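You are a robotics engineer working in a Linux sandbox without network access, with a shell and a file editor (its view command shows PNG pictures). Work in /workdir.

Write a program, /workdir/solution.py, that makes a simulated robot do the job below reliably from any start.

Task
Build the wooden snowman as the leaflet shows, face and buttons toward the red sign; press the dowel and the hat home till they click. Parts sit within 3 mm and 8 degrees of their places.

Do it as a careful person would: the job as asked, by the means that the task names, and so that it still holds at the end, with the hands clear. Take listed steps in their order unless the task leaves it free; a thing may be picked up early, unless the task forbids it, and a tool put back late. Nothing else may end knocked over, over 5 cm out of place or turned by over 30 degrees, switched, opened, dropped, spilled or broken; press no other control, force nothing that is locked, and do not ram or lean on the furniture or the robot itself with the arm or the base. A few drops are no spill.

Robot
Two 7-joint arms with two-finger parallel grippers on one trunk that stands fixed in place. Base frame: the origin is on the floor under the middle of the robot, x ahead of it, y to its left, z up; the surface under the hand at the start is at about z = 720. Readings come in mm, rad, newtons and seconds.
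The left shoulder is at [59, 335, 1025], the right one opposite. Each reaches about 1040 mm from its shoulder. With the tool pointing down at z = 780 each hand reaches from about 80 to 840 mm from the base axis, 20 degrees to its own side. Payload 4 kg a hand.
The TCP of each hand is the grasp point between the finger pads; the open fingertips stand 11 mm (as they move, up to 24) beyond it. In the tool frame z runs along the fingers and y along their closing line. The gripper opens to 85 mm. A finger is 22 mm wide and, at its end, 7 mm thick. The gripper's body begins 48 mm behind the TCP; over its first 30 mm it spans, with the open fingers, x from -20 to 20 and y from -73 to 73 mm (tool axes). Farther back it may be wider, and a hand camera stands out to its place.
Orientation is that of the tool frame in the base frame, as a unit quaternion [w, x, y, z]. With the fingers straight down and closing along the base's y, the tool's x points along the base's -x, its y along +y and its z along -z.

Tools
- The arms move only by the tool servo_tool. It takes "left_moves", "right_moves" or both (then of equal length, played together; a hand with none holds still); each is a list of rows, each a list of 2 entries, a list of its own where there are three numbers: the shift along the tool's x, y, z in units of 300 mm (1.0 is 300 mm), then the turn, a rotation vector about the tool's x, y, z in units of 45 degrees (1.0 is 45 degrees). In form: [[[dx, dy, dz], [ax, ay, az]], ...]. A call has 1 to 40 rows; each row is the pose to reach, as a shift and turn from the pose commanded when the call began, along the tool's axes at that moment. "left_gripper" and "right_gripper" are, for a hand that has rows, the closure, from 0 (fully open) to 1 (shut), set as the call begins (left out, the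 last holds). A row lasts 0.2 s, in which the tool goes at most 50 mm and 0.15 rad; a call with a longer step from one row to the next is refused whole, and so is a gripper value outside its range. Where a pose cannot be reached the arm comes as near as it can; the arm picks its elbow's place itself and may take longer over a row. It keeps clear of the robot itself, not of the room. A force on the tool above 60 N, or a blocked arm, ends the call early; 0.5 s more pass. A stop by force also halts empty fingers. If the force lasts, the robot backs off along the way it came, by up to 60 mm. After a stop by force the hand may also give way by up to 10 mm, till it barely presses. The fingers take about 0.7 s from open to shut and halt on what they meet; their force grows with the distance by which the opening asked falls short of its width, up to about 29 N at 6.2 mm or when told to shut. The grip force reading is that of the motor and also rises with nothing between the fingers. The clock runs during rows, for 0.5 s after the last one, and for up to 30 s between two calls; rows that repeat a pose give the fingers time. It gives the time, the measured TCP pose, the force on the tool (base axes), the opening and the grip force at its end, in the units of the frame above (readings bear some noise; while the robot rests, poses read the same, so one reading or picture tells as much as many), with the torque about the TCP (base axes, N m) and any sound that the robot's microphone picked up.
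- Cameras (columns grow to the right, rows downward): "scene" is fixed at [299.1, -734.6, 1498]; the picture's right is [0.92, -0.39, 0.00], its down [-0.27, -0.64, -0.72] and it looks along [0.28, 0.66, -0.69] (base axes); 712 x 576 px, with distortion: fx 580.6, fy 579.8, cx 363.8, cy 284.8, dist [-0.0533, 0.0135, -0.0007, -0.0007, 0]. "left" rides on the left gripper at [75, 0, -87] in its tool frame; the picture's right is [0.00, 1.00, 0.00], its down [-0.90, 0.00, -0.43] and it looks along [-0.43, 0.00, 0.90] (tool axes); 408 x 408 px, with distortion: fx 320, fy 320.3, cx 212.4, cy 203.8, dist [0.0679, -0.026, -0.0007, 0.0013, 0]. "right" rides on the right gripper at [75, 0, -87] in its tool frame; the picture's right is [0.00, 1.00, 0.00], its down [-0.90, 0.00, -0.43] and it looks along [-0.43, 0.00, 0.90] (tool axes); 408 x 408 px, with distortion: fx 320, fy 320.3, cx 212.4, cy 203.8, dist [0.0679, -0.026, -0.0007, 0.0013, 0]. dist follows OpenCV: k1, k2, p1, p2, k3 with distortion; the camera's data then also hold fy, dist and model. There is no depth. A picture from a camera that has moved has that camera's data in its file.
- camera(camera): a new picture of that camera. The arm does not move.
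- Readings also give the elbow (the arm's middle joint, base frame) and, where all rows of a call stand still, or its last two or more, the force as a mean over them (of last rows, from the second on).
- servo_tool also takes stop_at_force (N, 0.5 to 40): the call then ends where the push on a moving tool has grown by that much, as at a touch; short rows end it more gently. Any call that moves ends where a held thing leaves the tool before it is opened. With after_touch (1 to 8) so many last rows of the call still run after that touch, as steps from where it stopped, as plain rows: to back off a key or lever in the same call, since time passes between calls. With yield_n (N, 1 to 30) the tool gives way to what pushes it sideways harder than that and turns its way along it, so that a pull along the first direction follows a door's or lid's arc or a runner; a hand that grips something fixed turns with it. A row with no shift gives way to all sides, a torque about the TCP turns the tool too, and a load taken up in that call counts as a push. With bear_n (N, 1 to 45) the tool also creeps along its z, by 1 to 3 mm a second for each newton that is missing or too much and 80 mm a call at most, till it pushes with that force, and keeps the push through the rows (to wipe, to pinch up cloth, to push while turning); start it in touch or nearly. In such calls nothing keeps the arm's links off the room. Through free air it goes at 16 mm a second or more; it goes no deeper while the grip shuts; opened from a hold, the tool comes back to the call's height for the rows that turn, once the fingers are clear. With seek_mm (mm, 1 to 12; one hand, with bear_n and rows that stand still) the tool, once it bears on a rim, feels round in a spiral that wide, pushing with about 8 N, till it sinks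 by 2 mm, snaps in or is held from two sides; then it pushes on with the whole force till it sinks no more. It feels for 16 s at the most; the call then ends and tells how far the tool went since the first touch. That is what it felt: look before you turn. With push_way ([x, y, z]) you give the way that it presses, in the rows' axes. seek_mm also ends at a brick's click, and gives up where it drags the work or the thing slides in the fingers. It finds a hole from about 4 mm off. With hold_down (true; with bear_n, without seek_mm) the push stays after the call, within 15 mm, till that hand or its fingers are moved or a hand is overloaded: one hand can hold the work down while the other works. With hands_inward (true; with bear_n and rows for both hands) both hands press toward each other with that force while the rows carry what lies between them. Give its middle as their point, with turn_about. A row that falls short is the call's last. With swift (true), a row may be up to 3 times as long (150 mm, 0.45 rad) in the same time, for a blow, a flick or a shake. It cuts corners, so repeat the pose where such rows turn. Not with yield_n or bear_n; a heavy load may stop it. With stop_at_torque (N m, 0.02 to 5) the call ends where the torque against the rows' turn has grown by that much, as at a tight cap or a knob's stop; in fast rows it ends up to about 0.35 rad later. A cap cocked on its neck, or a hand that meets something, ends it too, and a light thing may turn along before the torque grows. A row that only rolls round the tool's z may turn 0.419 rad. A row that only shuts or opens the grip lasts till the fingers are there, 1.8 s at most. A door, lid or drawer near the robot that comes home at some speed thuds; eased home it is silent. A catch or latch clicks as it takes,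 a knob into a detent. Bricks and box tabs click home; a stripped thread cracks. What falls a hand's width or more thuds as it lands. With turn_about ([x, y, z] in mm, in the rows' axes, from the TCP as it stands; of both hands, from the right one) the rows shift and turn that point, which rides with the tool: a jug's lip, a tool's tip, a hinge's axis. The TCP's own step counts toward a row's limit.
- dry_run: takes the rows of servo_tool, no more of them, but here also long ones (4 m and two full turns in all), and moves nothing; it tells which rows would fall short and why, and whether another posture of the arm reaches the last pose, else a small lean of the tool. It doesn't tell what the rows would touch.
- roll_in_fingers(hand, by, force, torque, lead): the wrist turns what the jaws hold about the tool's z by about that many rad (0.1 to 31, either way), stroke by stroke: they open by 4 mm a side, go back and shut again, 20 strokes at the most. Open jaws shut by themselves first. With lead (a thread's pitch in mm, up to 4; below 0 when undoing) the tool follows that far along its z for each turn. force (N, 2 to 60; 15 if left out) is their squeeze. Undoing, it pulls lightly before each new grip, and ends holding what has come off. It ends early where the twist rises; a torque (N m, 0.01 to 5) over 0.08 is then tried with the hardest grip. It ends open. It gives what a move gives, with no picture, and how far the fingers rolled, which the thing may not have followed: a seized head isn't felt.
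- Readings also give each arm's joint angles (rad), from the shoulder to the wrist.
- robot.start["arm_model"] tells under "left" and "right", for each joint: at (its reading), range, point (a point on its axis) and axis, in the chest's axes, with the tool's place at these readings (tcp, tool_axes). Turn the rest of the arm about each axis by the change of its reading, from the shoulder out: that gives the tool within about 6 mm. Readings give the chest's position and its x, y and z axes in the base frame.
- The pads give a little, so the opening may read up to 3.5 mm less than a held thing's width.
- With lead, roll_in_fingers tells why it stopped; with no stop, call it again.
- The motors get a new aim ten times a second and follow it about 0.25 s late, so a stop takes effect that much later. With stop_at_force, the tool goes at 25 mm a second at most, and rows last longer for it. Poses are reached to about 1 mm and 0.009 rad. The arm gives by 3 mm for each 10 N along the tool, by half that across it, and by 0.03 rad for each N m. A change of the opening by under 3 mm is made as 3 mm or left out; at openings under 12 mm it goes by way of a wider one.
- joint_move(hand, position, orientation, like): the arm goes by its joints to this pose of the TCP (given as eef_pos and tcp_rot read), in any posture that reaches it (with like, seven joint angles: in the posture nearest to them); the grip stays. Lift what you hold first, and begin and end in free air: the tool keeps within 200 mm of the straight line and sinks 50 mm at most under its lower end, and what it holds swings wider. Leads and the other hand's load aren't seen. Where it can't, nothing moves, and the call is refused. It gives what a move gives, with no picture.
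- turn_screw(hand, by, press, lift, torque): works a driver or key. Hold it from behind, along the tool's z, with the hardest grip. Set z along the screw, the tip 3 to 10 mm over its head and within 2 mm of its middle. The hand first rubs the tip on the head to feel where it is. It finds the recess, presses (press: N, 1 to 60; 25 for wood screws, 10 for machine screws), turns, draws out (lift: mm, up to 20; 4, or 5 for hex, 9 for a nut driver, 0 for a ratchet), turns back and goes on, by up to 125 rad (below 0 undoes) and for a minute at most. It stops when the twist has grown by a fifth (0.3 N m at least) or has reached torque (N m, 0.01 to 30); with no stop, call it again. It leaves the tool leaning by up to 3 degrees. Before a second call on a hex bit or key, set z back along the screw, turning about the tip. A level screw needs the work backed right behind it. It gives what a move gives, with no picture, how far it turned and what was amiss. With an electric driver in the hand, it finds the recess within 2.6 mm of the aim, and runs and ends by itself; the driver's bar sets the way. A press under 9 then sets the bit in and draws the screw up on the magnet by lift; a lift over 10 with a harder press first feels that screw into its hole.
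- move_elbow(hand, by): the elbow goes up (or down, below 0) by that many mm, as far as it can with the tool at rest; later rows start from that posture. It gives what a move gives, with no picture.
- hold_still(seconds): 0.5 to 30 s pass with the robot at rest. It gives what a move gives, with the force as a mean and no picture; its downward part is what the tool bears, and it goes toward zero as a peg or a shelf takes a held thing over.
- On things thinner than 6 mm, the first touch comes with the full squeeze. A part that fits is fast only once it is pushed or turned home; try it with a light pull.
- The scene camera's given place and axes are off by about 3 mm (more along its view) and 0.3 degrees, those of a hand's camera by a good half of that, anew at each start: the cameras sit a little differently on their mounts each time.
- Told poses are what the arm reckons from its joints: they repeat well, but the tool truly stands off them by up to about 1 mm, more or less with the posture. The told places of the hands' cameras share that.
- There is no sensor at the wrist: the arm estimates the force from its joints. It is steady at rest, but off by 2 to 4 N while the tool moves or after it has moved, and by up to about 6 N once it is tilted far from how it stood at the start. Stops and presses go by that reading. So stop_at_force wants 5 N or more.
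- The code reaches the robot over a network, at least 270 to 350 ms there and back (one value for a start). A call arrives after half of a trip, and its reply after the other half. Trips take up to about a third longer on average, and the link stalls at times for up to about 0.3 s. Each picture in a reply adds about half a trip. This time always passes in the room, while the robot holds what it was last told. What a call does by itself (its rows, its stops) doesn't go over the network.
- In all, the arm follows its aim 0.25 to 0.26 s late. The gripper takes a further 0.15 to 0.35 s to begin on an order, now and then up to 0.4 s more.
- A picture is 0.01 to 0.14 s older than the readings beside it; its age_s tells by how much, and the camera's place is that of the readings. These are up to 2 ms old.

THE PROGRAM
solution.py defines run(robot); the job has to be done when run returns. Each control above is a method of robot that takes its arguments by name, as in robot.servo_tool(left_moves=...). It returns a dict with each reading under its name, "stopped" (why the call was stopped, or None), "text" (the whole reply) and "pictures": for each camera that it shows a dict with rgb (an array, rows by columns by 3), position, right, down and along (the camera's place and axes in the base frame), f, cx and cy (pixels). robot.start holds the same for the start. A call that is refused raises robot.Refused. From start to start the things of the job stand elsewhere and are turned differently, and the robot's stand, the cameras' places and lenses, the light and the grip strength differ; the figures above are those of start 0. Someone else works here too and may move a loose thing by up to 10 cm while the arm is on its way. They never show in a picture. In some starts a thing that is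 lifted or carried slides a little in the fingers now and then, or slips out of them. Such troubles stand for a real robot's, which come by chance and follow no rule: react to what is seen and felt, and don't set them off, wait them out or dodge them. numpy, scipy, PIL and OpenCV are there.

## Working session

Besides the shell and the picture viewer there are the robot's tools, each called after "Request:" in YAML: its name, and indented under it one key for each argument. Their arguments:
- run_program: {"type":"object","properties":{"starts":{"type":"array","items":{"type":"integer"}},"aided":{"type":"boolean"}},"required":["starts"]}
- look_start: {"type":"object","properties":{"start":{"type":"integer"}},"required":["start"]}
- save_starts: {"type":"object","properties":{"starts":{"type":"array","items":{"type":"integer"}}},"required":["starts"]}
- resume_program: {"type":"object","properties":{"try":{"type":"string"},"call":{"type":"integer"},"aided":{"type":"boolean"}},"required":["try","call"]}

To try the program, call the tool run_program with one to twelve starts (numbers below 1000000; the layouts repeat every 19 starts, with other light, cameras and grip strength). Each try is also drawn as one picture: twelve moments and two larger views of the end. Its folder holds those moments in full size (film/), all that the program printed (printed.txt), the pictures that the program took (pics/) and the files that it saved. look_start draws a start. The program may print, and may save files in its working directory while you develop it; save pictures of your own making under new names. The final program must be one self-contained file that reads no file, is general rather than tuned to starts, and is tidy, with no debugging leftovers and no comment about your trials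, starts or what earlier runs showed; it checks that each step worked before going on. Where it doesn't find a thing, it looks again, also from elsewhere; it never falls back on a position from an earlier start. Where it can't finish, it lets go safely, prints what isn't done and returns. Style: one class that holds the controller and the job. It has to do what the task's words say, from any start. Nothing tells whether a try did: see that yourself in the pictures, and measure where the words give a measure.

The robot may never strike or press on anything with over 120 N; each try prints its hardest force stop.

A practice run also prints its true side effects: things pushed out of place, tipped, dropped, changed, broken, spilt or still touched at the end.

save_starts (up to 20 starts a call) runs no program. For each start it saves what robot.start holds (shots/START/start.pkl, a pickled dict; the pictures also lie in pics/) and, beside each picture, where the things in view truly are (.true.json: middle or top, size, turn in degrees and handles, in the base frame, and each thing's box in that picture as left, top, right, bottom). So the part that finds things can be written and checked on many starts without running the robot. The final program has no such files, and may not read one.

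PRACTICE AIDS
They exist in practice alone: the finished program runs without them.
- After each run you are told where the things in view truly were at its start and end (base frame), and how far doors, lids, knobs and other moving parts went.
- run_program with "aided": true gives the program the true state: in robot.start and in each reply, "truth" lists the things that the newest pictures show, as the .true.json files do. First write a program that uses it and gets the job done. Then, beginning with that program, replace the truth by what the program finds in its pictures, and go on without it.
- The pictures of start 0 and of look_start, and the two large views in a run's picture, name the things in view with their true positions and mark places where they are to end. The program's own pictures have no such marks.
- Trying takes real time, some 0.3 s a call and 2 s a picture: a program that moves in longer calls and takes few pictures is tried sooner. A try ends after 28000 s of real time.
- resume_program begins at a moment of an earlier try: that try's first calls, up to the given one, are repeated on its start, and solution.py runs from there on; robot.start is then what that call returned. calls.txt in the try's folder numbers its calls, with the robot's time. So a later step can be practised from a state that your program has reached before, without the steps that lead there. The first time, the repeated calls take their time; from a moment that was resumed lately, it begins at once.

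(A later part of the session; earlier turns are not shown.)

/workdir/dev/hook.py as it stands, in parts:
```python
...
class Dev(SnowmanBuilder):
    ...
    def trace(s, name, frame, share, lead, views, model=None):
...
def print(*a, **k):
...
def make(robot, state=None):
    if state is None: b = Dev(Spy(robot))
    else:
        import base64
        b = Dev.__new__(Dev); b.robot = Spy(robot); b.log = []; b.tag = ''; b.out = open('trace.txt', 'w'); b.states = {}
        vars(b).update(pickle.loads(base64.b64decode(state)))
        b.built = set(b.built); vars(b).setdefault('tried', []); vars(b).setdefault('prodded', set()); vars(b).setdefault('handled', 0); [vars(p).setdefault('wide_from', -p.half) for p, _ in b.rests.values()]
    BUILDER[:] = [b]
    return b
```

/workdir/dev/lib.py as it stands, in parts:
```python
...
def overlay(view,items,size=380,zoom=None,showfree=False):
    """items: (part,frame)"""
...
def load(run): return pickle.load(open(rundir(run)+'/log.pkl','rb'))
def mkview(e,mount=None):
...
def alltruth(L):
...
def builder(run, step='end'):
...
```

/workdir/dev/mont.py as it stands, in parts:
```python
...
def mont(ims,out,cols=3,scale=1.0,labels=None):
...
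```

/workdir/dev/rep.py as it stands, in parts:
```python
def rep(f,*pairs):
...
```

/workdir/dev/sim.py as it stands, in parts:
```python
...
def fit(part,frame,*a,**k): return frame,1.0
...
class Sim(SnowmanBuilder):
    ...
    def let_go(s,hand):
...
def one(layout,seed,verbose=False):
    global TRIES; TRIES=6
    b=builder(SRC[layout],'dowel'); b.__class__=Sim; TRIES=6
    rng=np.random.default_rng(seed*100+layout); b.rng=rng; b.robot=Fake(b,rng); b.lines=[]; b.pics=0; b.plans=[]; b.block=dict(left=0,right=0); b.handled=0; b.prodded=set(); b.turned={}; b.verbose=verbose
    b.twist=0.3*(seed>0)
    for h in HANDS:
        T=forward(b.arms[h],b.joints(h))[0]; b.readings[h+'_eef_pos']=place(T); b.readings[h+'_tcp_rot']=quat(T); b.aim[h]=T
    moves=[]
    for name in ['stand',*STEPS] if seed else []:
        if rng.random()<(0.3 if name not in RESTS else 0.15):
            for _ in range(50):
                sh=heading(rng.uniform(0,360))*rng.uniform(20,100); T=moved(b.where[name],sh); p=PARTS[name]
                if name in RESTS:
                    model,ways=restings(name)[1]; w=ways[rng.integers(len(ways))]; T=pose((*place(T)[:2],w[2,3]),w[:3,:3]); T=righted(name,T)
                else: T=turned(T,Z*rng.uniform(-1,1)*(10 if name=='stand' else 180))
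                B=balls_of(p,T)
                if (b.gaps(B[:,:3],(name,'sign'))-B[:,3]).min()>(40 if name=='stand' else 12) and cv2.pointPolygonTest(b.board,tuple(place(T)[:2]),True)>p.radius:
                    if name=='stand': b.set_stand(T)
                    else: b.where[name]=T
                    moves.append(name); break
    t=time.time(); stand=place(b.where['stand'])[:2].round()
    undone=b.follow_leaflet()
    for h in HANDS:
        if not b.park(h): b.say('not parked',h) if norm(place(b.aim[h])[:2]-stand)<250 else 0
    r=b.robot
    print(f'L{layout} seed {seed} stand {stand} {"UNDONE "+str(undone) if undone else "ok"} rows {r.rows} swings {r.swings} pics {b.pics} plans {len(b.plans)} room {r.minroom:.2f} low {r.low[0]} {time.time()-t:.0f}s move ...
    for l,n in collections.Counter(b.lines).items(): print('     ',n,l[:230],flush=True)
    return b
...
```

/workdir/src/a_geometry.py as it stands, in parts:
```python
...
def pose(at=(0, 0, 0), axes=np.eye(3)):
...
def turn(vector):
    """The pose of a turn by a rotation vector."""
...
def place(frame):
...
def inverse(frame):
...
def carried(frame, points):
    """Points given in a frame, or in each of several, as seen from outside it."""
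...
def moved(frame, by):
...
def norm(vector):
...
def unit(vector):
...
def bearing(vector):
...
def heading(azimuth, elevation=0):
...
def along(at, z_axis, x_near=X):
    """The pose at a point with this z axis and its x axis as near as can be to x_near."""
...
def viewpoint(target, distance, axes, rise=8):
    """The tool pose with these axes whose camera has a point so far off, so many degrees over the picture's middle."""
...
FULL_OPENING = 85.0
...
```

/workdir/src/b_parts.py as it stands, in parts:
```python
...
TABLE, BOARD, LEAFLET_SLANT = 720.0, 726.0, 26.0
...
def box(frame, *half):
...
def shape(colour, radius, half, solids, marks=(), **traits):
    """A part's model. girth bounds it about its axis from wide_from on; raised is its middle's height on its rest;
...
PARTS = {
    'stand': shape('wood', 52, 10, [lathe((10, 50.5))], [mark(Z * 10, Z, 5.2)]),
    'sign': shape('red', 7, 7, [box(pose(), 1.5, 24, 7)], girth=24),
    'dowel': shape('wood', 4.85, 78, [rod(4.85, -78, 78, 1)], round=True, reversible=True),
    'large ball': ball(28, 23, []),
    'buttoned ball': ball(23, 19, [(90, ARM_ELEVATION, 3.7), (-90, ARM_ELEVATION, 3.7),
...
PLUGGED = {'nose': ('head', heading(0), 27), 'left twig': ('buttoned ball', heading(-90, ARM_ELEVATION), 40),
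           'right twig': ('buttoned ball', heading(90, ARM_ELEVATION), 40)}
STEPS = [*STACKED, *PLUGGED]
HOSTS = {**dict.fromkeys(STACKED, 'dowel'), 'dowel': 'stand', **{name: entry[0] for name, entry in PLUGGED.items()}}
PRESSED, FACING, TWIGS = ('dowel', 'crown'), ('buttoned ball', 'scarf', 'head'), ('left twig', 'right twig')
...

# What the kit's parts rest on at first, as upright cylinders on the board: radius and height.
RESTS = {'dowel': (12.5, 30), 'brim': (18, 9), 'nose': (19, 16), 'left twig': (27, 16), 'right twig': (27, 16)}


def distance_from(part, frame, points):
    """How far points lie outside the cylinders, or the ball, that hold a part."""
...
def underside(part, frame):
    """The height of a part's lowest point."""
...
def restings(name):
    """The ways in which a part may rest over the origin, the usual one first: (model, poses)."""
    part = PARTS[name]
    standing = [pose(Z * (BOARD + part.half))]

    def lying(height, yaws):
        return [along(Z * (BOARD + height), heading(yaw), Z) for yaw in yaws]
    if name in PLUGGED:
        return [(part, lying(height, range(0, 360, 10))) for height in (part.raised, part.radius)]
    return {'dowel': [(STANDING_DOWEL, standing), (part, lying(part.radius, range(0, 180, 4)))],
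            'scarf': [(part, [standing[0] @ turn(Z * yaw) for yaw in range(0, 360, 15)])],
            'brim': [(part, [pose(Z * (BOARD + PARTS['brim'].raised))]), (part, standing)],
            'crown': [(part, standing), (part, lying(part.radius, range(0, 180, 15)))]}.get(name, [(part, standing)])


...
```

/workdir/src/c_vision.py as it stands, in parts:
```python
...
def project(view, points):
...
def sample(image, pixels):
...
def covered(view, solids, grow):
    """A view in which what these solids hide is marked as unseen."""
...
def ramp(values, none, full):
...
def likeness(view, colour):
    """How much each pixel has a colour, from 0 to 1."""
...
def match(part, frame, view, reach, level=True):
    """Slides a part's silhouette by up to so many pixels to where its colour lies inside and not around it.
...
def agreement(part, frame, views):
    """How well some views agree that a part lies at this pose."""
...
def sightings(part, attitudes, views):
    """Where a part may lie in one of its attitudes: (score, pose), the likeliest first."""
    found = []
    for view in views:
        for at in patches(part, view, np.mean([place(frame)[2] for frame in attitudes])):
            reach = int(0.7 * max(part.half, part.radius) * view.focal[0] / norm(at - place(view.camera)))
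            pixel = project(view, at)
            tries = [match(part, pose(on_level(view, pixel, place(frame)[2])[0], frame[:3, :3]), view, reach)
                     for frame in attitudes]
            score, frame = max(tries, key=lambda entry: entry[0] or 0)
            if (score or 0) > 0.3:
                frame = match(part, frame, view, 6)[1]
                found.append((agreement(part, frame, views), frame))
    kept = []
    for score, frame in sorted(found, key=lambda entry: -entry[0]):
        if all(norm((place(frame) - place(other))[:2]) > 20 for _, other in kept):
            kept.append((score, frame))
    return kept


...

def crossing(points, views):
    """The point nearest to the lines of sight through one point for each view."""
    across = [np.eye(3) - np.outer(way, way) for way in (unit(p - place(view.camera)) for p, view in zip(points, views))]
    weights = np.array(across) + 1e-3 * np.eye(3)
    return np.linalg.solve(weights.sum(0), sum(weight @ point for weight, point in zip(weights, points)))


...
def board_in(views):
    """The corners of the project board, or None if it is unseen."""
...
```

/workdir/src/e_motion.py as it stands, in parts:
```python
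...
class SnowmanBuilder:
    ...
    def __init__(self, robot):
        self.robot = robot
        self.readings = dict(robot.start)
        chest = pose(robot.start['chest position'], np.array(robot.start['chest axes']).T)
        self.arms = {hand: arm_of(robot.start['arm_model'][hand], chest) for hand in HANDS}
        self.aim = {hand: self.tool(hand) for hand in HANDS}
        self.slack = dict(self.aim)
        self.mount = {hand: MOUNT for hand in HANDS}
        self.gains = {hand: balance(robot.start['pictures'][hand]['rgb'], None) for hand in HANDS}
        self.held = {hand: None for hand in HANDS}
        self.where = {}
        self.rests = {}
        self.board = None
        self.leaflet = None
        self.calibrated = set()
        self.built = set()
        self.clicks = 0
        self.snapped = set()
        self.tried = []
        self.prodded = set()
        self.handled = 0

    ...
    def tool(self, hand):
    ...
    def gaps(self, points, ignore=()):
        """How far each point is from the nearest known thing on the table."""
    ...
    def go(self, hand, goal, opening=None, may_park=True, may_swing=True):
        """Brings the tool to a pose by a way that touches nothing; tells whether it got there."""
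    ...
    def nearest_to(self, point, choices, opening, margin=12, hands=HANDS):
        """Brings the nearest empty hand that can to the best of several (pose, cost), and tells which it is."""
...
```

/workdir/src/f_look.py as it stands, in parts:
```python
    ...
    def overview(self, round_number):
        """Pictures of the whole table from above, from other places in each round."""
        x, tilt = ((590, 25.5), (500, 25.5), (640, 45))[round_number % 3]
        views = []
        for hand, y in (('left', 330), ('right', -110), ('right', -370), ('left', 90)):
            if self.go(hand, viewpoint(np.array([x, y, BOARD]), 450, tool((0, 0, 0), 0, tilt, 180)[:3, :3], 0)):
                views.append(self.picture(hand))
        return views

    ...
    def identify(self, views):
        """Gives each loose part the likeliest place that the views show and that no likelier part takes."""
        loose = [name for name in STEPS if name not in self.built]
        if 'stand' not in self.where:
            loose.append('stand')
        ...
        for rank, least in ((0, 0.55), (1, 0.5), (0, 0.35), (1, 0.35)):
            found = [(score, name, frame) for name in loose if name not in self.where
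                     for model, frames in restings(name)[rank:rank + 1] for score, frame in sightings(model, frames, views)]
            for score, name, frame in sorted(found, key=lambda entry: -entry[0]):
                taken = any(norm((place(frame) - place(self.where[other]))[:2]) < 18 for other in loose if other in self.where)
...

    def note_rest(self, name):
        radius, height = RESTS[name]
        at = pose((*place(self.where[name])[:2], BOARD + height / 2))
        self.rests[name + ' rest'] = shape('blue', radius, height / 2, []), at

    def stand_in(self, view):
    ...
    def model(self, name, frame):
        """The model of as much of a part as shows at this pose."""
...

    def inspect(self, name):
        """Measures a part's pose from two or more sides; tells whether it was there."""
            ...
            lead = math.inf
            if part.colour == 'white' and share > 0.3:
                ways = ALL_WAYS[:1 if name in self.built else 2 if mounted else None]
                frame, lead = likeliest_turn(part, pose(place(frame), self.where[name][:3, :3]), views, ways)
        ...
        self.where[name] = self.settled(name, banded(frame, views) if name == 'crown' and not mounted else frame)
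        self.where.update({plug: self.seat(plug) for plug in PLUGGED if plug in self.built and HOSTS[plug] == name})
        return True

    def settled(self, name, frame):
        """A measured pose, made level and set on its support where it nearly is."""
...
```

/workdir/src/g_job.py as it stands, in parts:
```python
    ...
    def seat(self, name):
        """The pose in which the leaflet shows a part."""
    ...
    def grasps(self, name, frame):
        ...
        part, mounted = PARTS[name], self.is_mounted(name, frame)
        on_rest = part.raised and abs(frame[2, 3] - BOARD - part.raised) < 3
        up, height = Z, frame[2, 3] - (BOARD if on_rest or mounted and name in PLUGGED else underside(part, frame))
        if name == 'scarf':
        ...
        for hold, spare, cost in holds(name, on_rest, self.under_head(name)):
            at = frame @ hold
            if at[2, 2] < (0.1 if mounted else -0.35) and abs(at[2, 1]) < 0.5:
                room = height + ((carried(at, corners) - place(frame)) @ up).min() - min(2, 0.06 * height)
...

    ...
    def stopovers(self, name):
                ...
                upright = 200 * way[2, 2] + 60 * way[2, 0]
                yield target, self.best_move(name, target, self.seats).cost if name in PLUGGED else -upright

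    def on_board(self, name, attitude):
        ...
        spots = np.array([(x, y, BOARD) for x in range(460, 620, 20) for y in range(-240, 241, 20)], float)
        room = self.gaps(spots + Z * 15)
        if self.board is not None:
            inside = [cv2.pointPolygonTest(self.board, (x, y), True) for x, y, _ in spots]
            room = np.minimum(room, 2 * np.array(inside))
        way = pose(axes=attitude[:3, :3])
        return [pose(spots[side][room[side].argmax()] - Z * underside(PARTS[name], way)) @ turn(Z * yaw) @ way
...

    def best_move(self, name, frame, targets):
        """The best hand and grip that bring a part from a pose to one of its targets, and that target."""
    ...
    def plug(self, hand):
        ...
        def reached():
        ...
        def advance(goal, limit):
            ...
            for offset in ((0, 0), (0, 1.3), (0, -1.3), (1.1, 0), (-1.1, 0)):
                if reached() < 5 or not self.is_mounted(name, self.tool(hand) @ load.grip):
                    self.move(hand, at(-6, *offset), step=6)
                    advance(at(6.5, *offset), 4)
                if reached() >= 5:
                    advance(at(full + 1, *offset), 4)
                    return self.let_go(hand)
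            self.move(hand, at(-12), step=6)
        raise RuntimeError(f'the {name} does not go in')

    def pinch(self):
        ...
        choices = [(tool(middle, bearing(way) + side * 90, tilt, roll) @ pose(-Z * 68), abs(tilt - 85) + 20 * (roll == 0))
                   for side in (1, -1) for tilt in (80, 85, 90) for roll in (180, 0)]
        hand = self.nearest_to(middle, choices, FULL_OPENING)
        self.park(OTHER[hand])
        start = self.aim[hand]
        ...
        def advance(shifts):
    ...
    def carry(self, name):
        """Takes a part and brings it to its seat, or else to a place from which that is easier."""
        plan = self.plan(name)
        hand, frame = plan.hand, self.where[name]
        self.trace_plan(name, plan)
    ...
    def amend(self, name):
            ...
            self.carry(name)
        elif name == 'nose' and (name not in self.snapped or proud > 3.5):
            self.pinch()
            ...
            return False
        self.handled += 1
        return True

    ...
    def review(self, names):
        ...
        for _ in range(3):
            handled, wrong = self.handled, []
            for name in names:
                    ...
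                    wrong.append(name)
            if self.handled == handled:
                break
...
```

```bash
cd /workdir; cat > dev/t_ident.py <<'E'
exec(open('/workdir/dev/lib.py').read())
part=PARTS['left twig']
for d in sorted(glob.glob('/workdir/runs/04[126]_*')):
    L=load(d); V=[mkview(e) for e in L[:4]]
    board=board_in(V); tr=alltruth(L[:4])
    out=[]
    for score,T in sightings(part,restings('left twig')[0][1],V)[:5]:
        true=min(norm((place(T)-place(tr[n]))[:2]) for n in TWIGS)<12
        out.append(f"{'T' if true else 'f'}{score:.2f}{'' if cv2.pointPolygonTest(board,tuple(place(T)[:2]),False)>0 else 'off'}")
    print(d[-11:],out)
E
python dev/t_ident.py; python dev/pick.py 46:46,3f 46:46,5f 46:46,7f 46:46,9f
```

```text
041_start21 ['T0.80', 'T0.80', 'f0.53off', 'f0.44off', 'f0.43off']
041_start23 ['T0.84', 'T0.61', 'f0.54', 'f0.52off', 'f0.43off']
041_start25 ['T0.67', 'f0.62off', 'f0.50off', 'T0.49', 'f0.42off']
041_start26 ['T0.89', 'T0.82', 'f0.62', 'f0.52off', 'f0.48off']
041_start28 ['T0.83', 'T0.66', 'f0.56off', 'f0.55off', 'f0.54off']
041_start29 ['T0.84', 'T0.83', 'f0.56off', 'f0.50off', 'f0.38off']
041_start30 ['T0.70', 'T0.60', 'f0.49off', 'f0.49off', 'f0.47off']
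041_start31 ['T0.63', 'T0.63', 'f0.31off', 'f0.31off', 'f0.29off']
041_start32 ['T0.83', 'T0.79', 'f0.47off', 'f0.47off', 'f0.45']
041_start33 ['T0.68', 'T0.67', 'f0.44off', 'f0.44off', 'f0.43off']
041_start35 ['T0.72', 'T0.63', 'f0.44', 'f0.37off', 'f0.23off']
041_start36 ['T0.84', 'T0.83', 'f0.54off', 'f0.33', 'f0.28']
042_start22 ['T0.83', 'T0.64', 'f0.58off', 'f0.55off', 'f0.50off']
042_start24 ['T0.83', 'T0.64', 'f0.52off', 'f0.45off', 'f0.41off']
042_start25 ['T0.67', 'f0.63off', 'f0.51off', 'T0.48', 'f0.40off']
042_start26 ['T0.82', 'T0.66', 'f0.61', 'f0.53off', 'f0.49off']
042_start27 ['T0.78', 'T0.56', 'f0.55off', 'f0.55off', 'f0.51off']
042_start29 ['T0.84', 'T0.83', 'f0.55off', 'f0.49', 'f0.49off']
042_start31 ['T0.82', 'T0.62', 'f0.36', 'f0.32off', 'f0.32off']
042_start33 ['T0.88', 'T0.85', 'f0.44off', 'f0.43off', 'f0.43']
042_start34 ['T0.85', 'T0.71', 'f0.41off', 'f0.38', 'f0.36off']
042_start35 ['T0.67', 'T0.65', 'f0.47', 'f0.36off', 'f0.20off']
042_start37 ['T0.82', 'T0.67', 'f0.61', 'f0.56off', 'f0.34off']
042_start38 ['T0.81', 'T0.80', 'f0.54off', 'f0.35', 'f0.30']
046_start39 ['T0.82', 'T0.81', 'f0.53off', 'f0.49off', 'f0.34']
046_start40 ['T0.87', 'T0.83', 'f0.53off', 'f0.51off', 'f0.43off']
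046_start41 ['T0.84', 'T0.83', 'f0.54', 'f0.54off', 'f0.50off']
046_start42 ['T0.84', 'T0.68', 'f0.55', 'f0.55off', 'f0.52']
046_start43 ['T0.85', 'T0.83', 'f0.52off', 'f0.50off', 'f0.37off']
046_start44 ['T0.81', 'T0.72', 'f0.64off', 'f0.42', 'f0.39off']
046_start45 ['T0.88', 'T0.69', 'f0.65', 'f0.46off', 'f0.45off']
046_start46 ['T0.78', 'f0.59off', 'T0.58', 'f0.51off', 'f0.40off']
046_start47 ['T0.83', 'T0.63', 'f0.53off', 'f0.51off', 'f0.39off']
046_start48 ['T0.85', 'T0.82', 'f0.36', 'f0.33off', 'f0.33']
046_start49 ['T0.76', 'T0.60', 'f0.57off', 'f0.56off', 'f0.36']
046_start50 ['T0.81', 'T0.63', 'f0.38off', 'f0.31off', 'f0.31off']
```

View /workdir/v/a.png

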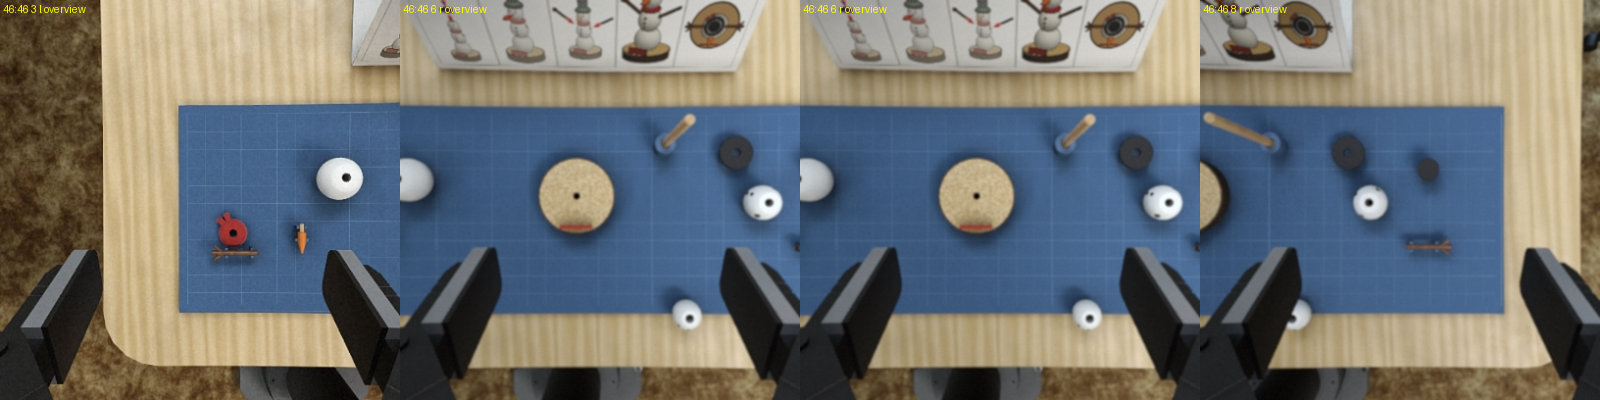

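```bash
cd /workdir; cat > dev/slips.py <<'E'
exec(open('/workdir/dev/lib.py').read())
import re
for d in sorted(glob.glob('/workdir/runs/0[3-9]*_*')):
    try: txt=open(d+'/trace.txt').read()
    except: continue
    for m in re.finditer(r'\[(\d+) \d+s\] >> (.*) slipped',txt):
        n=int(m.group(1)); C=[c for c in pickle.load(open(d+'/calls.pkl','rb')) if c[0]<=n and c[1]!='camera']
        h='left' if 'left_moves' in C[-1][2] or C[-1][2].get('hand')=='left' else 'right'
        g=[c for c in C if c[4] in('grip','take') and h+'_gripper' in c[2]][-1]
        print(d[-11:],m.group(2)[:14],'grip at',np.round(g[5][h+'_eef_pos']),'lost at',np.round(C[-1][5][h+'_eef_pos']),'calls',n-g[0],f"dt {C[-1][5]['clock']-g[5]['clock']:.0f}",C[-1][4])
E
python dev/slips.py
```

```text
039_start19 large ball: th grip at [692.  44. 753.] lost at [692.  44. 960.] calls 2 dt 4 <genexpr>
039_start19 head: the head grip at [505. 144. 753.] lost at [538.  74. 838.] calls 2 dt 6 <genexpr>
039_start19 right twig: th grip at [ 525. -413.  760.] lost at [ 594. -141.  862.] calls 2 dt 5 <genexpr>
041_start35 nose: the nose grip at [488.  20. 753.] lost at [ 565. -128.  970.] calls 3 dt 12 <genexpr>
042_start29 buttoned ball: grip at [504.  38. 754.] lost at [594. -68. 970.] calls 3 dt 10 <genexpr>
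046_start45 head: the head grip at [507.  94. 753.] lost at [594.   9. 925.] calls 3 dt 10 <genexpr>
046_start45 nose: the nose grip at [489. 120. 752.] lost at [534.  84. 834.] calls 3 dt 9 <genexpr>
046_start49 dowel: the dow grip at [ 665. -185.  882.] lost at [ 665. -185.  924.] calls 1 dt 2 carry
```

```bash
cd /workdir; cp -r src src_046; python - <<'E'
exec(open('/workdir/dev/rep.py').read())
rep('b_parts.py',
("""# What the kit's parts rest on at first, as upright cylinders on the board: radius and height.
RESTS = {'dowel': (12.5, 30), 'brim': (18, 9), 'nose': (19, 16), 'left twig': (27, 16), 'right twig': (27, 16)}
""","""# What the kit's parts rest on at first, as cylinders along each part: radius, half length and height of the middle.
RESTS = {'dowel': (12.5, 15, 15), 'brim': (18, 4.5, 4.5), 'nose': (11, 18, 8), **dict.fromkeys(TWIGS, (8, 27, 10))}
"""),
("""    def lying(height, yaws):
        return [along(Z * (BOARD + height), heading(yaw), Z) for yaw in yaws]
    if name in PLUGGED:
        return [(part, lying(height, range(0, 360, 10))) for height in (part.raised, part.radius)]
""","""    def lying(height, yaws, slope=0):
        return [along(Z * (BOARD + height), heading(yaw, slope), Z) for yaw in yaws]
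    if name in PLUGGED:
        leaning = [frame for slope in (-33, 33) for frame in lying(part.raised, range(0, 360, 10), slope)]
        return [(part, lying(height, range(0, 360, 10))) for height in (part.raised, part.radius)] + [(part, leaning)]
"""))
rep('c_vision.py',
("""def crossing(points, views):""",'''def forked(frame, views, ends):
    """A twig's pose, turned about its stem and with either of these ends leading, whose branches lie on brown."""
    frames = frame @ np.array([turn(X * end) @ turn(Z * roll) for end in ends for roll in range(-90, 90, 5)])
    points = carried(frames, np.array([(0, side * out, 19 + 0.76 * out) for side in (1, -1) for out in (5, 7, 9)]))
    scores = np.zeros(len(frames))
    for view in views:
        across = unit(np.cross(frame[:3, 2], place(frame) - place(view.camera)))
        beside_stem = ramp(abs((points - place(frame)) @ across), 2.5, 4.5)
        scores += (sample((likeness(view, 'brown') - 0.5) * view.free, project(view, points)) * beside_stem).sum(-1)
    return frames[(scores + 0.5 * frames[:, 2, 0]).argmax()]


def aloofness(frame, views):
    """How surely a brown streak is a twig and not the rim of something, by the colours on both its sides."""
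    sides = carried(pose(place(frame), along(Z, frame[:3, 2], Z)[:3, :3]),
                    np.array([[(0, side * 10, z) for z in range(-15, 16, 5)] for side in (1, -1)]))
    pixels = [project(view, sides) for view in views]
    seen = sum(sample(view.free, at) for view, at in zip(views, pixels)).sum(-1) + 0.1
    blue, brown = (sum(sample(likeness(view, colour) * view.free, at) for view, at in zip(views, pixels)).sum(-1) / seen
                   for colour in ('blue', 'brown'))
    return blue.min() - 2 * brown.max()


def crossing(points, views):'''),
("""                found.append((agreement(part, frame, views), frame))
""","""                bonus = 0.2 * aloofness(frame, views) if part.colour == 'brown' else 0
                found.append((agreement(part, frame, views) + bonus, frame))
"""))
rep('f_look.py',
("""            if self.go(hand, viewpoint(np.array([x, y, BOARD]), 450, tool((0, 0, 0), 0, tilt, 180)[:3, :3], 0)):
""","""            goal = viewpoint(np.array([x, y, BOARD]), 450, tool((0, 0, 0), 0, tilt, 180)[:3, :3], 0)
            if self.go(hand, goal, None if self.held[hand] else FULL_OPENING):
"""),
("""        radius, height = RESTS[name]
        at = pose((*place(self.where[name])[:2], BOARD + height / 2))
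        self.rests[name + ' rest'] = shape('blue', radius, height / 2, []), at
""","""        (radius, half, height), frame = RESTS[name], self.where[name]
        self.rests[name + ' rest'] = shape('blue', radius, half, []), moved(frame, Z * (BOARD + height - frame[2, 3]))
"""),
("""            if part.colour == 'white' and share > 0.3:
""","""            if name in TWIGS and share > 0.3:
                frame = forked(frame, views, [0] if mounted else [0, 180])
                frame, share = fit(self.model(name, frame), frame, views, [2, 2, 2, 3, 3, 3], reaches=(6, 4, 2.5, 1.5))
                share *= mounted or aloofness(frame, views) > -0.8
            elif part.colour == 'white' and share > 0.3:
"""),
("""        self.where.update({plug: self.seat(plug) for plug in PLUGGED if plug in self.built and HOSTS[plug] == name})
""","""        self.where.update({plug: self.seat(plug) for plug in PLUGGED if plug in self.built and HOSTS[plug] == name})
        if self.on_rest(name, self.where[name]):
            self.note_rest(name)
"""),
("""    def inspect(self, name):""","""    def on_rest(self, name, frame):
        height = PARTS[name].raised
        return bool(height) and abs(frame[2, 3] - BOARD - height) < 3 and frame[2, 3] - underside(PARTS[name], frame) < 11

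    def inspect(self, name):"""))
rep('g_job.py',
("""        on_rest = part.raised and abs(frame[2, 3] - BOARD - part.raised) < 3
""","""        on_rest = self.on_rest(name, frame)
"""),
("""            at = frame @ hold
""","""            hold = turn(Z * bearing(frame[2]) * (name in PLUGGED)) @ hold
            at = frame @ hold
"""),
("""        if name in PLUGGED:
            ways = [along((0, 0, 0), X, Z)]
""","""        roll = turn(Z * bearing(frame[2]))
        if name in PLUGGED:
            ways = [along((0, 0, 0), X, Z) @ inverse(roll)]
"""),
("""self.best_move(name, target, self.seats).cost if""","""self.best_move(name, target @ roll, self.seats).cost if"""),
("""        plan = self.plan(name)
""","""        for other in [other for other in STEPS if other not in (name, *self.built) and other in self.where]:
            if distance_from(PARTS[other], self.where[other], place(self.where[name])) < PARTS[name].girth + 25:
                self.inspect(other)
        plan = self.plan(name)
"""),
("""                if reached() >= 5:
                    advance(at(full + 1, *offset), 4)
                    return self.let_go(hand)
""","""                if reached() >= 5:
                    advance(at(full + 1, *offset), 4)
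                if reached() >= 7.5:
                    return self.let_go(hand)
"""),
("""                if reached() < 5 or not self""","""                if reached() < 7.5 or not self"""),
("""for tilt in (80, 85, 90) for roll in (180, 0)]
        hand = self.nearest_to(middle, choices, FULL_OPENING)
""","""for tilt in ((45, 50) if self.built & set(TWIGS) else (80, 85, 90)) for roll in (180, 0)]
        hand = self.nearest_to(middle, choices, FULL_OPENING, 5)
"""),
("""(name not in self.snapped or proud > 3.5):""","""(name not in self.snapped or proud > (3.5 if self.handled[-1] == name else 1.6)):"""),
("""        self.handled += 1
""","""        self.handled.append(name)
"""),
("""handled, wrong = self.handled, []""","""handled, wrong = len(self.handled), []"""),
("""if self.handled == handled:""","""if len(self.handled) == handled:"""))
rep('e_motion.py',("self.handled = 0","self.handled = []"))
E
sed -i "s/setdefault('handled', 0)/__setitem__('handled', b.handled if isinstance(vars(b).get('handled'), list) else ['x'])/" dev/hook.py; sed -i "s/b.handled=0/b.handled=[]/" dev/sim.py
python dev/t_ident.py
```

```text
041_start21 ['T1.00', 'T1.00', 'f0.53off', 'f0.45', 'f0.40off']
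041_start23 ['T1.03', 'T0.81', 'f0.51', 'f0.48', 'f0.45off']
041_start25 ['T0.86', 'T0.69', 'f0.62off', 'f0.37off', 'f0.32']
041_start26 ['T1.09', 'T1.02', 'f0.82', 'f0.54', 'f0.52off']
041_start28 ['T1.03', 'T0.85', 'f0.56off', 'f0.55off', 'f0.54off']
041_start29 ['T1.04', 'T1.03', 'f0.56off', 'f0.54', 'f0.46off']
041_start30 ['T0.90', 'T0.79', 'f0.48off', 'f0.47off', 'f0.46off']
041_start31 ['T0.83', 'T0.82', 'f0.29off', 'f0.28off', 'f0.25']
041_start32 ['T1.03', 'T0.99', 'f0.57', 'f0.54', 'f0.44off']
041_start33 ['T0.88', 'T0.87', 'f0.60', 'f0.46', 'f0.44off']
041_start35 ['T0.92', 'T0.82', 'f0.38', 'f0.25off', 'f0.19off']
041_start36 ['T1.02', 'T1.02', 'f0.52off', 'f0.40', 'f0.39']
042_start22 ['T1.03', 'T0.84', 'f0.54off', 'f0.53off', 'f0.52']
042_start24 ['T1.02', 'T0.84', 'f0.45off', 'f0.37off', 'f0.37off']
042_start25 ['T0.87', 'T0.68', 'f0.63off', 'f0.41off', 'f0.35off']
042_start26 ['T1.02', 'T0.86', 'f0.81', 'f0.55', 'f0.53off']
042_start27 ['T0.97', 'f0.55off', 'f0.52off', 'T0.50', 'f0.39off']
042_start29 ['T1.04', 'T1.03', 'f0.54', 'f0.41', 'f0.36off']
042_start31 ['T1.01', 'T0.82', 'f0.51', 'f0.28off', 'f0.26off']
042_start33 ['T1.08', 'T1.05', 'f0.62', 'f0.44', 'f0.43off']
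042_start34 ['T1.05', 'T0.91', 'f0.58', 'f0.36off', 'f0.35']
042_start35 ['T0.87', 'T0.85', 'f0.43', 'f0.26off', 'f0.15off']
042_start37 ['T1.02', 'T0.87', 'f0.61', 'f0.53off', 'f0.34off']
042_start38 ['T1.01', 'T1.00', 'f0.54off', 'f0.33', 'f0.31']
046_start39 ['T1.02', 'T1.01', 'f0.49off', 'f0.49off', 'f0.46']
046_start40 ['T1.06', 'T1.02', 'f0.53off', 'f0.33', 'f0.28']
046_start41 ['T1.03', 'T1.03', 'f0.51', 'f0.47', 'f0.47off']
046_start42 ['T1.04', 'T0.88', 'f0.54', 'f0.52', 'f0.50']
046_start43 ['T1.04', 'T1.03', 'f0.50off', 'f0.50off', 'f0.46']
046_start44 ['T1.01', 'T0.92', 'f0.64off', 'f0.49', 'f0.35']
046_start45 ['T1.08', 'T0.89', 'f0.85', 'f0.53', 'f0.37off']
046_start46 ['T0.98', 'f0.59off', 'T0.54', 'f0.51off', 'f0.46']
046_start47 ['T1.03', 'T0.83', 'f0.53off', 'f0.34off', 'f0.33']
046_start48 ['T1.05', 'T1.02', 'f0.55', 'f0.38', 'f0.33off']
046_start49 ['T0.96', 'T0.80', 'f0.57off', 'f0.55off', 'f0.39']
046_start50 ['T1.01', 'T0.83', 'f0.31off', 'f0.29off', 'f0.26off']
```

```bash
cd /workdir; cat > dev/t_ident2.py <<'E'
exec(open('/workdir/dev/lib.py').read())
part=PARTS['left twig']; ims=[]; lab=[]
for d in ['46:45','46:46','46:44','42:33','42:37']:
    L=load(d); V=[mkview(e) for e in L[:4]]
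    for score,T in sightings(part,restings('left twig')[0][1],V)[1:4]:
        sc=[match(part,T,v,2)[0] for v in V]
        v=V[int(np.argmax([s or 0 for s in sc]))]
        ims.append(overlay(v,[(part,T)],260,zoom=3)); lab.append(f"{d} {score:.2f} {place(T)[:2].round()} {[s and round(s,2) for s in sc]}")
mont(ims,'/workdir/v/a.png',6,1,lab)
print('\n'.join(lab))
E
python dev/t_ident2.py
```

```text
46:45 0.89 [513. 347.] [0.63, None, None, 0.72]
46:45 0.85 [ 526. -322.] [None, 0.74, 0.45, None]
46:45 0.53 [680. -98.] [None, -0.01, 0.67, 0.0]
46:46 0.59 [522. 482.] [0.59, None, None, None]
46:46 0.54 [516. 296.] [0.6, None, None, 0.53]
46:46 0.51 [447. 480.] [0.51, None, None, None]
46:44 0.92 [ 524. -297.] [None, 0.59, 0.79, None]
46:44 0.64 [ 497. -513.] [None, None, 0.64, None]
46:44 0.49 [ 676. -110.] [None, 0.14, 0.0, 0.6]
42:33 1.05 [564. 295.] [0.88, None, None, 0.81]
42:33 0.62 [ 740. -197.] [None, 0.61, 0.07, None]
42:33 0.44 [ 734. -157.] [None, 0.02, 0.5, 0.0]
42:37 0.87 [ 578. -445.] [None, None, 0.67, None]
42:37 0.61 [ 600. -103.] [None, 0.46, 0.75, 0.46]
42:37 0.53 [799.   8.] [None, 0.55, None, 0.57]
```

View /workdir/v/a.png

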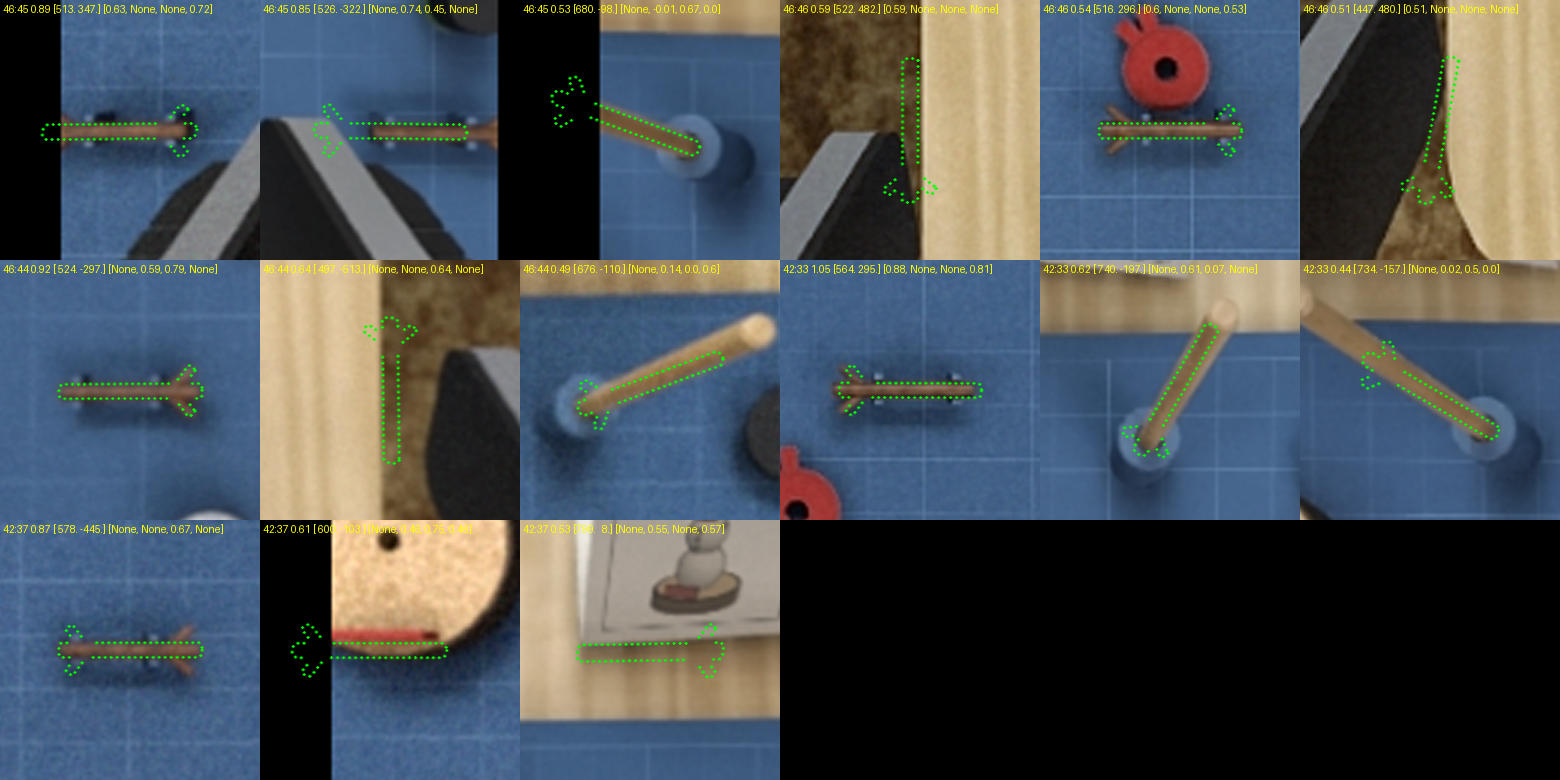

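```bash
cd /workdir; python - <<'E'
exec(open('/workdir/dev/rep.py').read())
s=open('src/c_vision.py').read()
a=s.index('def aloofness'); b=s.index('def crossing')
open('src/c_vision.py','w').write(s[:a]+s[b:])
rep('c_vision.py',
("""                bonus = 0.2 * aloofness(frame, views) if part.colour == 'brown' else 0
                found.append((agreement(part, frame, views) + bonus, frame))
""","""                found.append((agreement(part, frame, views), frame))
"""),
("reach = int(0.7 * max(part.half, part.radius)","reach = int(max(min(part.half, 55), 0.7 * part.radius)"),
("        if all(norm((place(frame) - place(other))[:2]) > 20 for","        if all(norm((place(frame) - place(other))[:2]) > 20 + min(part.half / 2, 16) for"))
rep('f_look.py',
("""                share *= mounted or aloofness(frame, views) > -0.8
""","""                share *= mounted or agreement(part, frame, views) > 0.5
"""),
("""            found = [(score, name, frame) for name in loose if name not in self.where
                     for model, frames in restings(name)[rank:rank + 1] for score, frame in sightings(model, frames, views)]
""","""            found = [(score + 0.15 * (name in TWIGS and self.within_board(place(frame)) > 0), name, frame)
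                     for name in loose if name not in self.where for model, frames in restings(name)[rank:rank + 1]
                     for score, frame in sightings(model, frames, views)]
"""),
("""    def note_rest(self, name):""",'''    def within_board(self, point):
        """How far inside the board's edge a point lies."""
        return 100 if self.board is None else cv2.pointPolygonTest(self.board, (point[0], point[1]), True)

    def note_rest(self, name):'''))
rep('g_job.py',
("""        room = self.gaps(spots + Z * 15)
        if self.board is not None:
            inside = [cv2.pointPolygonTest(self.board, (x, y), True) for x, y, _ in spots]
            room = np.minimum(room, 2 * np.array(inside))
""","""        room = np.minimum(self.gaps(spots + Z * 15), [2 * self.within_board(spot) for spot in spots])
"""))
E
python dev/t_ident.py
cat > dev/t_ident3.py <<'E'
exec(open('/workdir/dev/lib.py').read())
import collections
M=collections.defaultdict(list)
for d in sorted(glob.glob('/workdir/runs/04[126]_*')):
    L=load(d); V=[mkview(e) for e in L[:4]]; tr=alltruth(L[:4])
    b=builder(d,'dowel'); b.where={}; b.built=set(); b.rests={}
    V=[covered(v,[box(b.leaflet @ pose(Z * 100), 1, 215, 100)],2) for v in V]
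    b.identify(V)
    bad={n:(place(b.where[n]).round() if n in b.where else None) for n in ['stand',*STEPS] if n not in b.where or norm((place(b.where[n])-place(tr[n]))[:2])>9 or n in PLUGGED and b.where[n][:3,2]@tr[n][:3,2]<0.9}
    print(d[-11:],bad,flush=True)
E
python dev/t_ident3.py
```

```text
041_start21 ['T0.80', 'T0.80', 'f0.53off', 'f0.50off', 'f0.43off']
041_start23 ['T0.84', 'T0.81', 'f0.56', 'f0.51off', 'f0.46off']
041_start25 ['T0.82', 'T0.73', 'f0.62off', 'f0.43off', 'f0.41off']
041_start26 ['T0.89', 'T0.82', 'f0.52off', 'f0.48off', 'f0.46off']
041_start28 ['T0.83', 'T0.83', 'f0.56off', 'f0.55off', 'f0.54off']
041_start29 ['T0.84', 'T0.83', 'f0.56off', 'f0.51off', 'f0.46off']
041_start30 ['T0.87', 'T0.82', 'f0.48off', 'f0.46off', 'f0.33']
041_start31 ['T0.78', 'T0.71', 'f0.35off', 'f0.31off', 'f0.31off']
041_start32 ['T0.83', 'T0.81', 'f0.48off', 'f0.47off', 'f0.45']
041_start33 ['T0.86', 'T0.84', 'f0.54off', 'f0.45off', 'f0.44off']
041_start35 ['T0.81', 'T0.72', 'f0.44', 'f0.41off', 'f0.25']
041_start36 ['T0.84', 'T0.83', 'f0.56off', 'f0.33', 'f0.28']
042_start22 ['T0.83', 'T0.82', 'f0.59off', 'f0.56off', 'f0.50off']
042_start24 ['T0.83', 'T0.82', 'f0.52off', 'f0.47off', 'f0.42off']
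042_start25 ['T0.85', 'T0.69', 'f0.63off', 'f0.51off', 'f0.51off']
042_start26 ['T0.84', 'T0.83', 'f0.53off', 'f0.49off', 'f0.47off']
042_start27 ['T0.82', 'T0.78', 'f0.55off', 'f0.55off', 'f0.51off']
042_start29 ['T0.84', 'T0.83', 'f0.55off', 'f0.49off', 'f0.46off']
042_start31 ['T0.82', 'T0.70', 'f0.36', 'f0.34off', 'f0.32off']
042_start33 ['T0.88', 'T0.86', 'f0.53off', 'f0.45off', 'f0.43off']
042_start34 ['T0.88', 'T0.85', 'f0.44off', 'f0.39off', 'f0.38']
042_start35 ['T0.85', 'T0.70', 'f0.47', 'f0.40off', 'f0.21off']
042_start37 ['T0.87', 'T0.82', 'f0.61', 'f0.57off', 'f0.34off']
042_start38 ['T0.81', 'T0.80', 'f0.54off', 'f0.35', 'f0.30']
046_start39 ['T0.82', 'T0.81', 'f0.53off', 'f0.49off', 'f0.34']
046_start40 ['T0.87', 'T0.83', 'f0.53off', 'f0.51off', 'f0.43off']
046_start41 ['T0.84', 'T0.83', 'f0.57off', 'f0.54', 'f0.52off']
046_start42 ['T0.88', 'T0.84', 'f0.55', 'f0.51off', 'f0.43off']
046_start43 ['T0.85', 'T0.83', 'f0.52off', 'f0.50off', 'f0.34']
046_start44 ['T0.81', 'T0.72', 'f0.64off', 'f0.44', 'f0.39off']
046_start45 ['T0.88', 'T0.87', 'f0.46off', 'f0.46off', 'f0.44off']
046_start46 ['T0.79', 'T0.78', 'f0.59off', 'f0.53off', 'f0.51off']
046_start47 ['T0.83', 'T0.81', 'f0.53off', 'f0.51off', 'f0.39off']
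046_start48 ['T0.85', 'T0.82', 'f0.45off', 'f0.36', 'f0.33off']
046_start49 ['T0.81', 'T0.76', 'f0.57off', 'f0.55off', 'f0.36']
046_start50 ['T0.81', 'T0.63', 'f0.38off', 'f0.36off', 'f0.31off']
041_start21 {}
041_start23 {}
041_start25 {}
041_start26 {}
041_start28 {}
041_start29 {}
041_start30 {}
041_start31 {}
041_start32 {}
041_start33 {}
041_start35 {}
041_start36 {}
042_start22 {}
042_start24 {}
042_start25 {}
042_start26 {}
042_start27 {}
042_start29 {}
042_start31 {}
042_start33 {}
042_start34 {}
042_start35 {}
042_start37 {}
042_start38 {}
046_start39 {}
046_start40 {}
046_start41 {}
046_start42 {}
046_start43 {}
046_start44 {}
046_start45 {}
046_start46 {}
046_start47 {}
046_start48 {}
046_start49 {}
046_start50 {}
```

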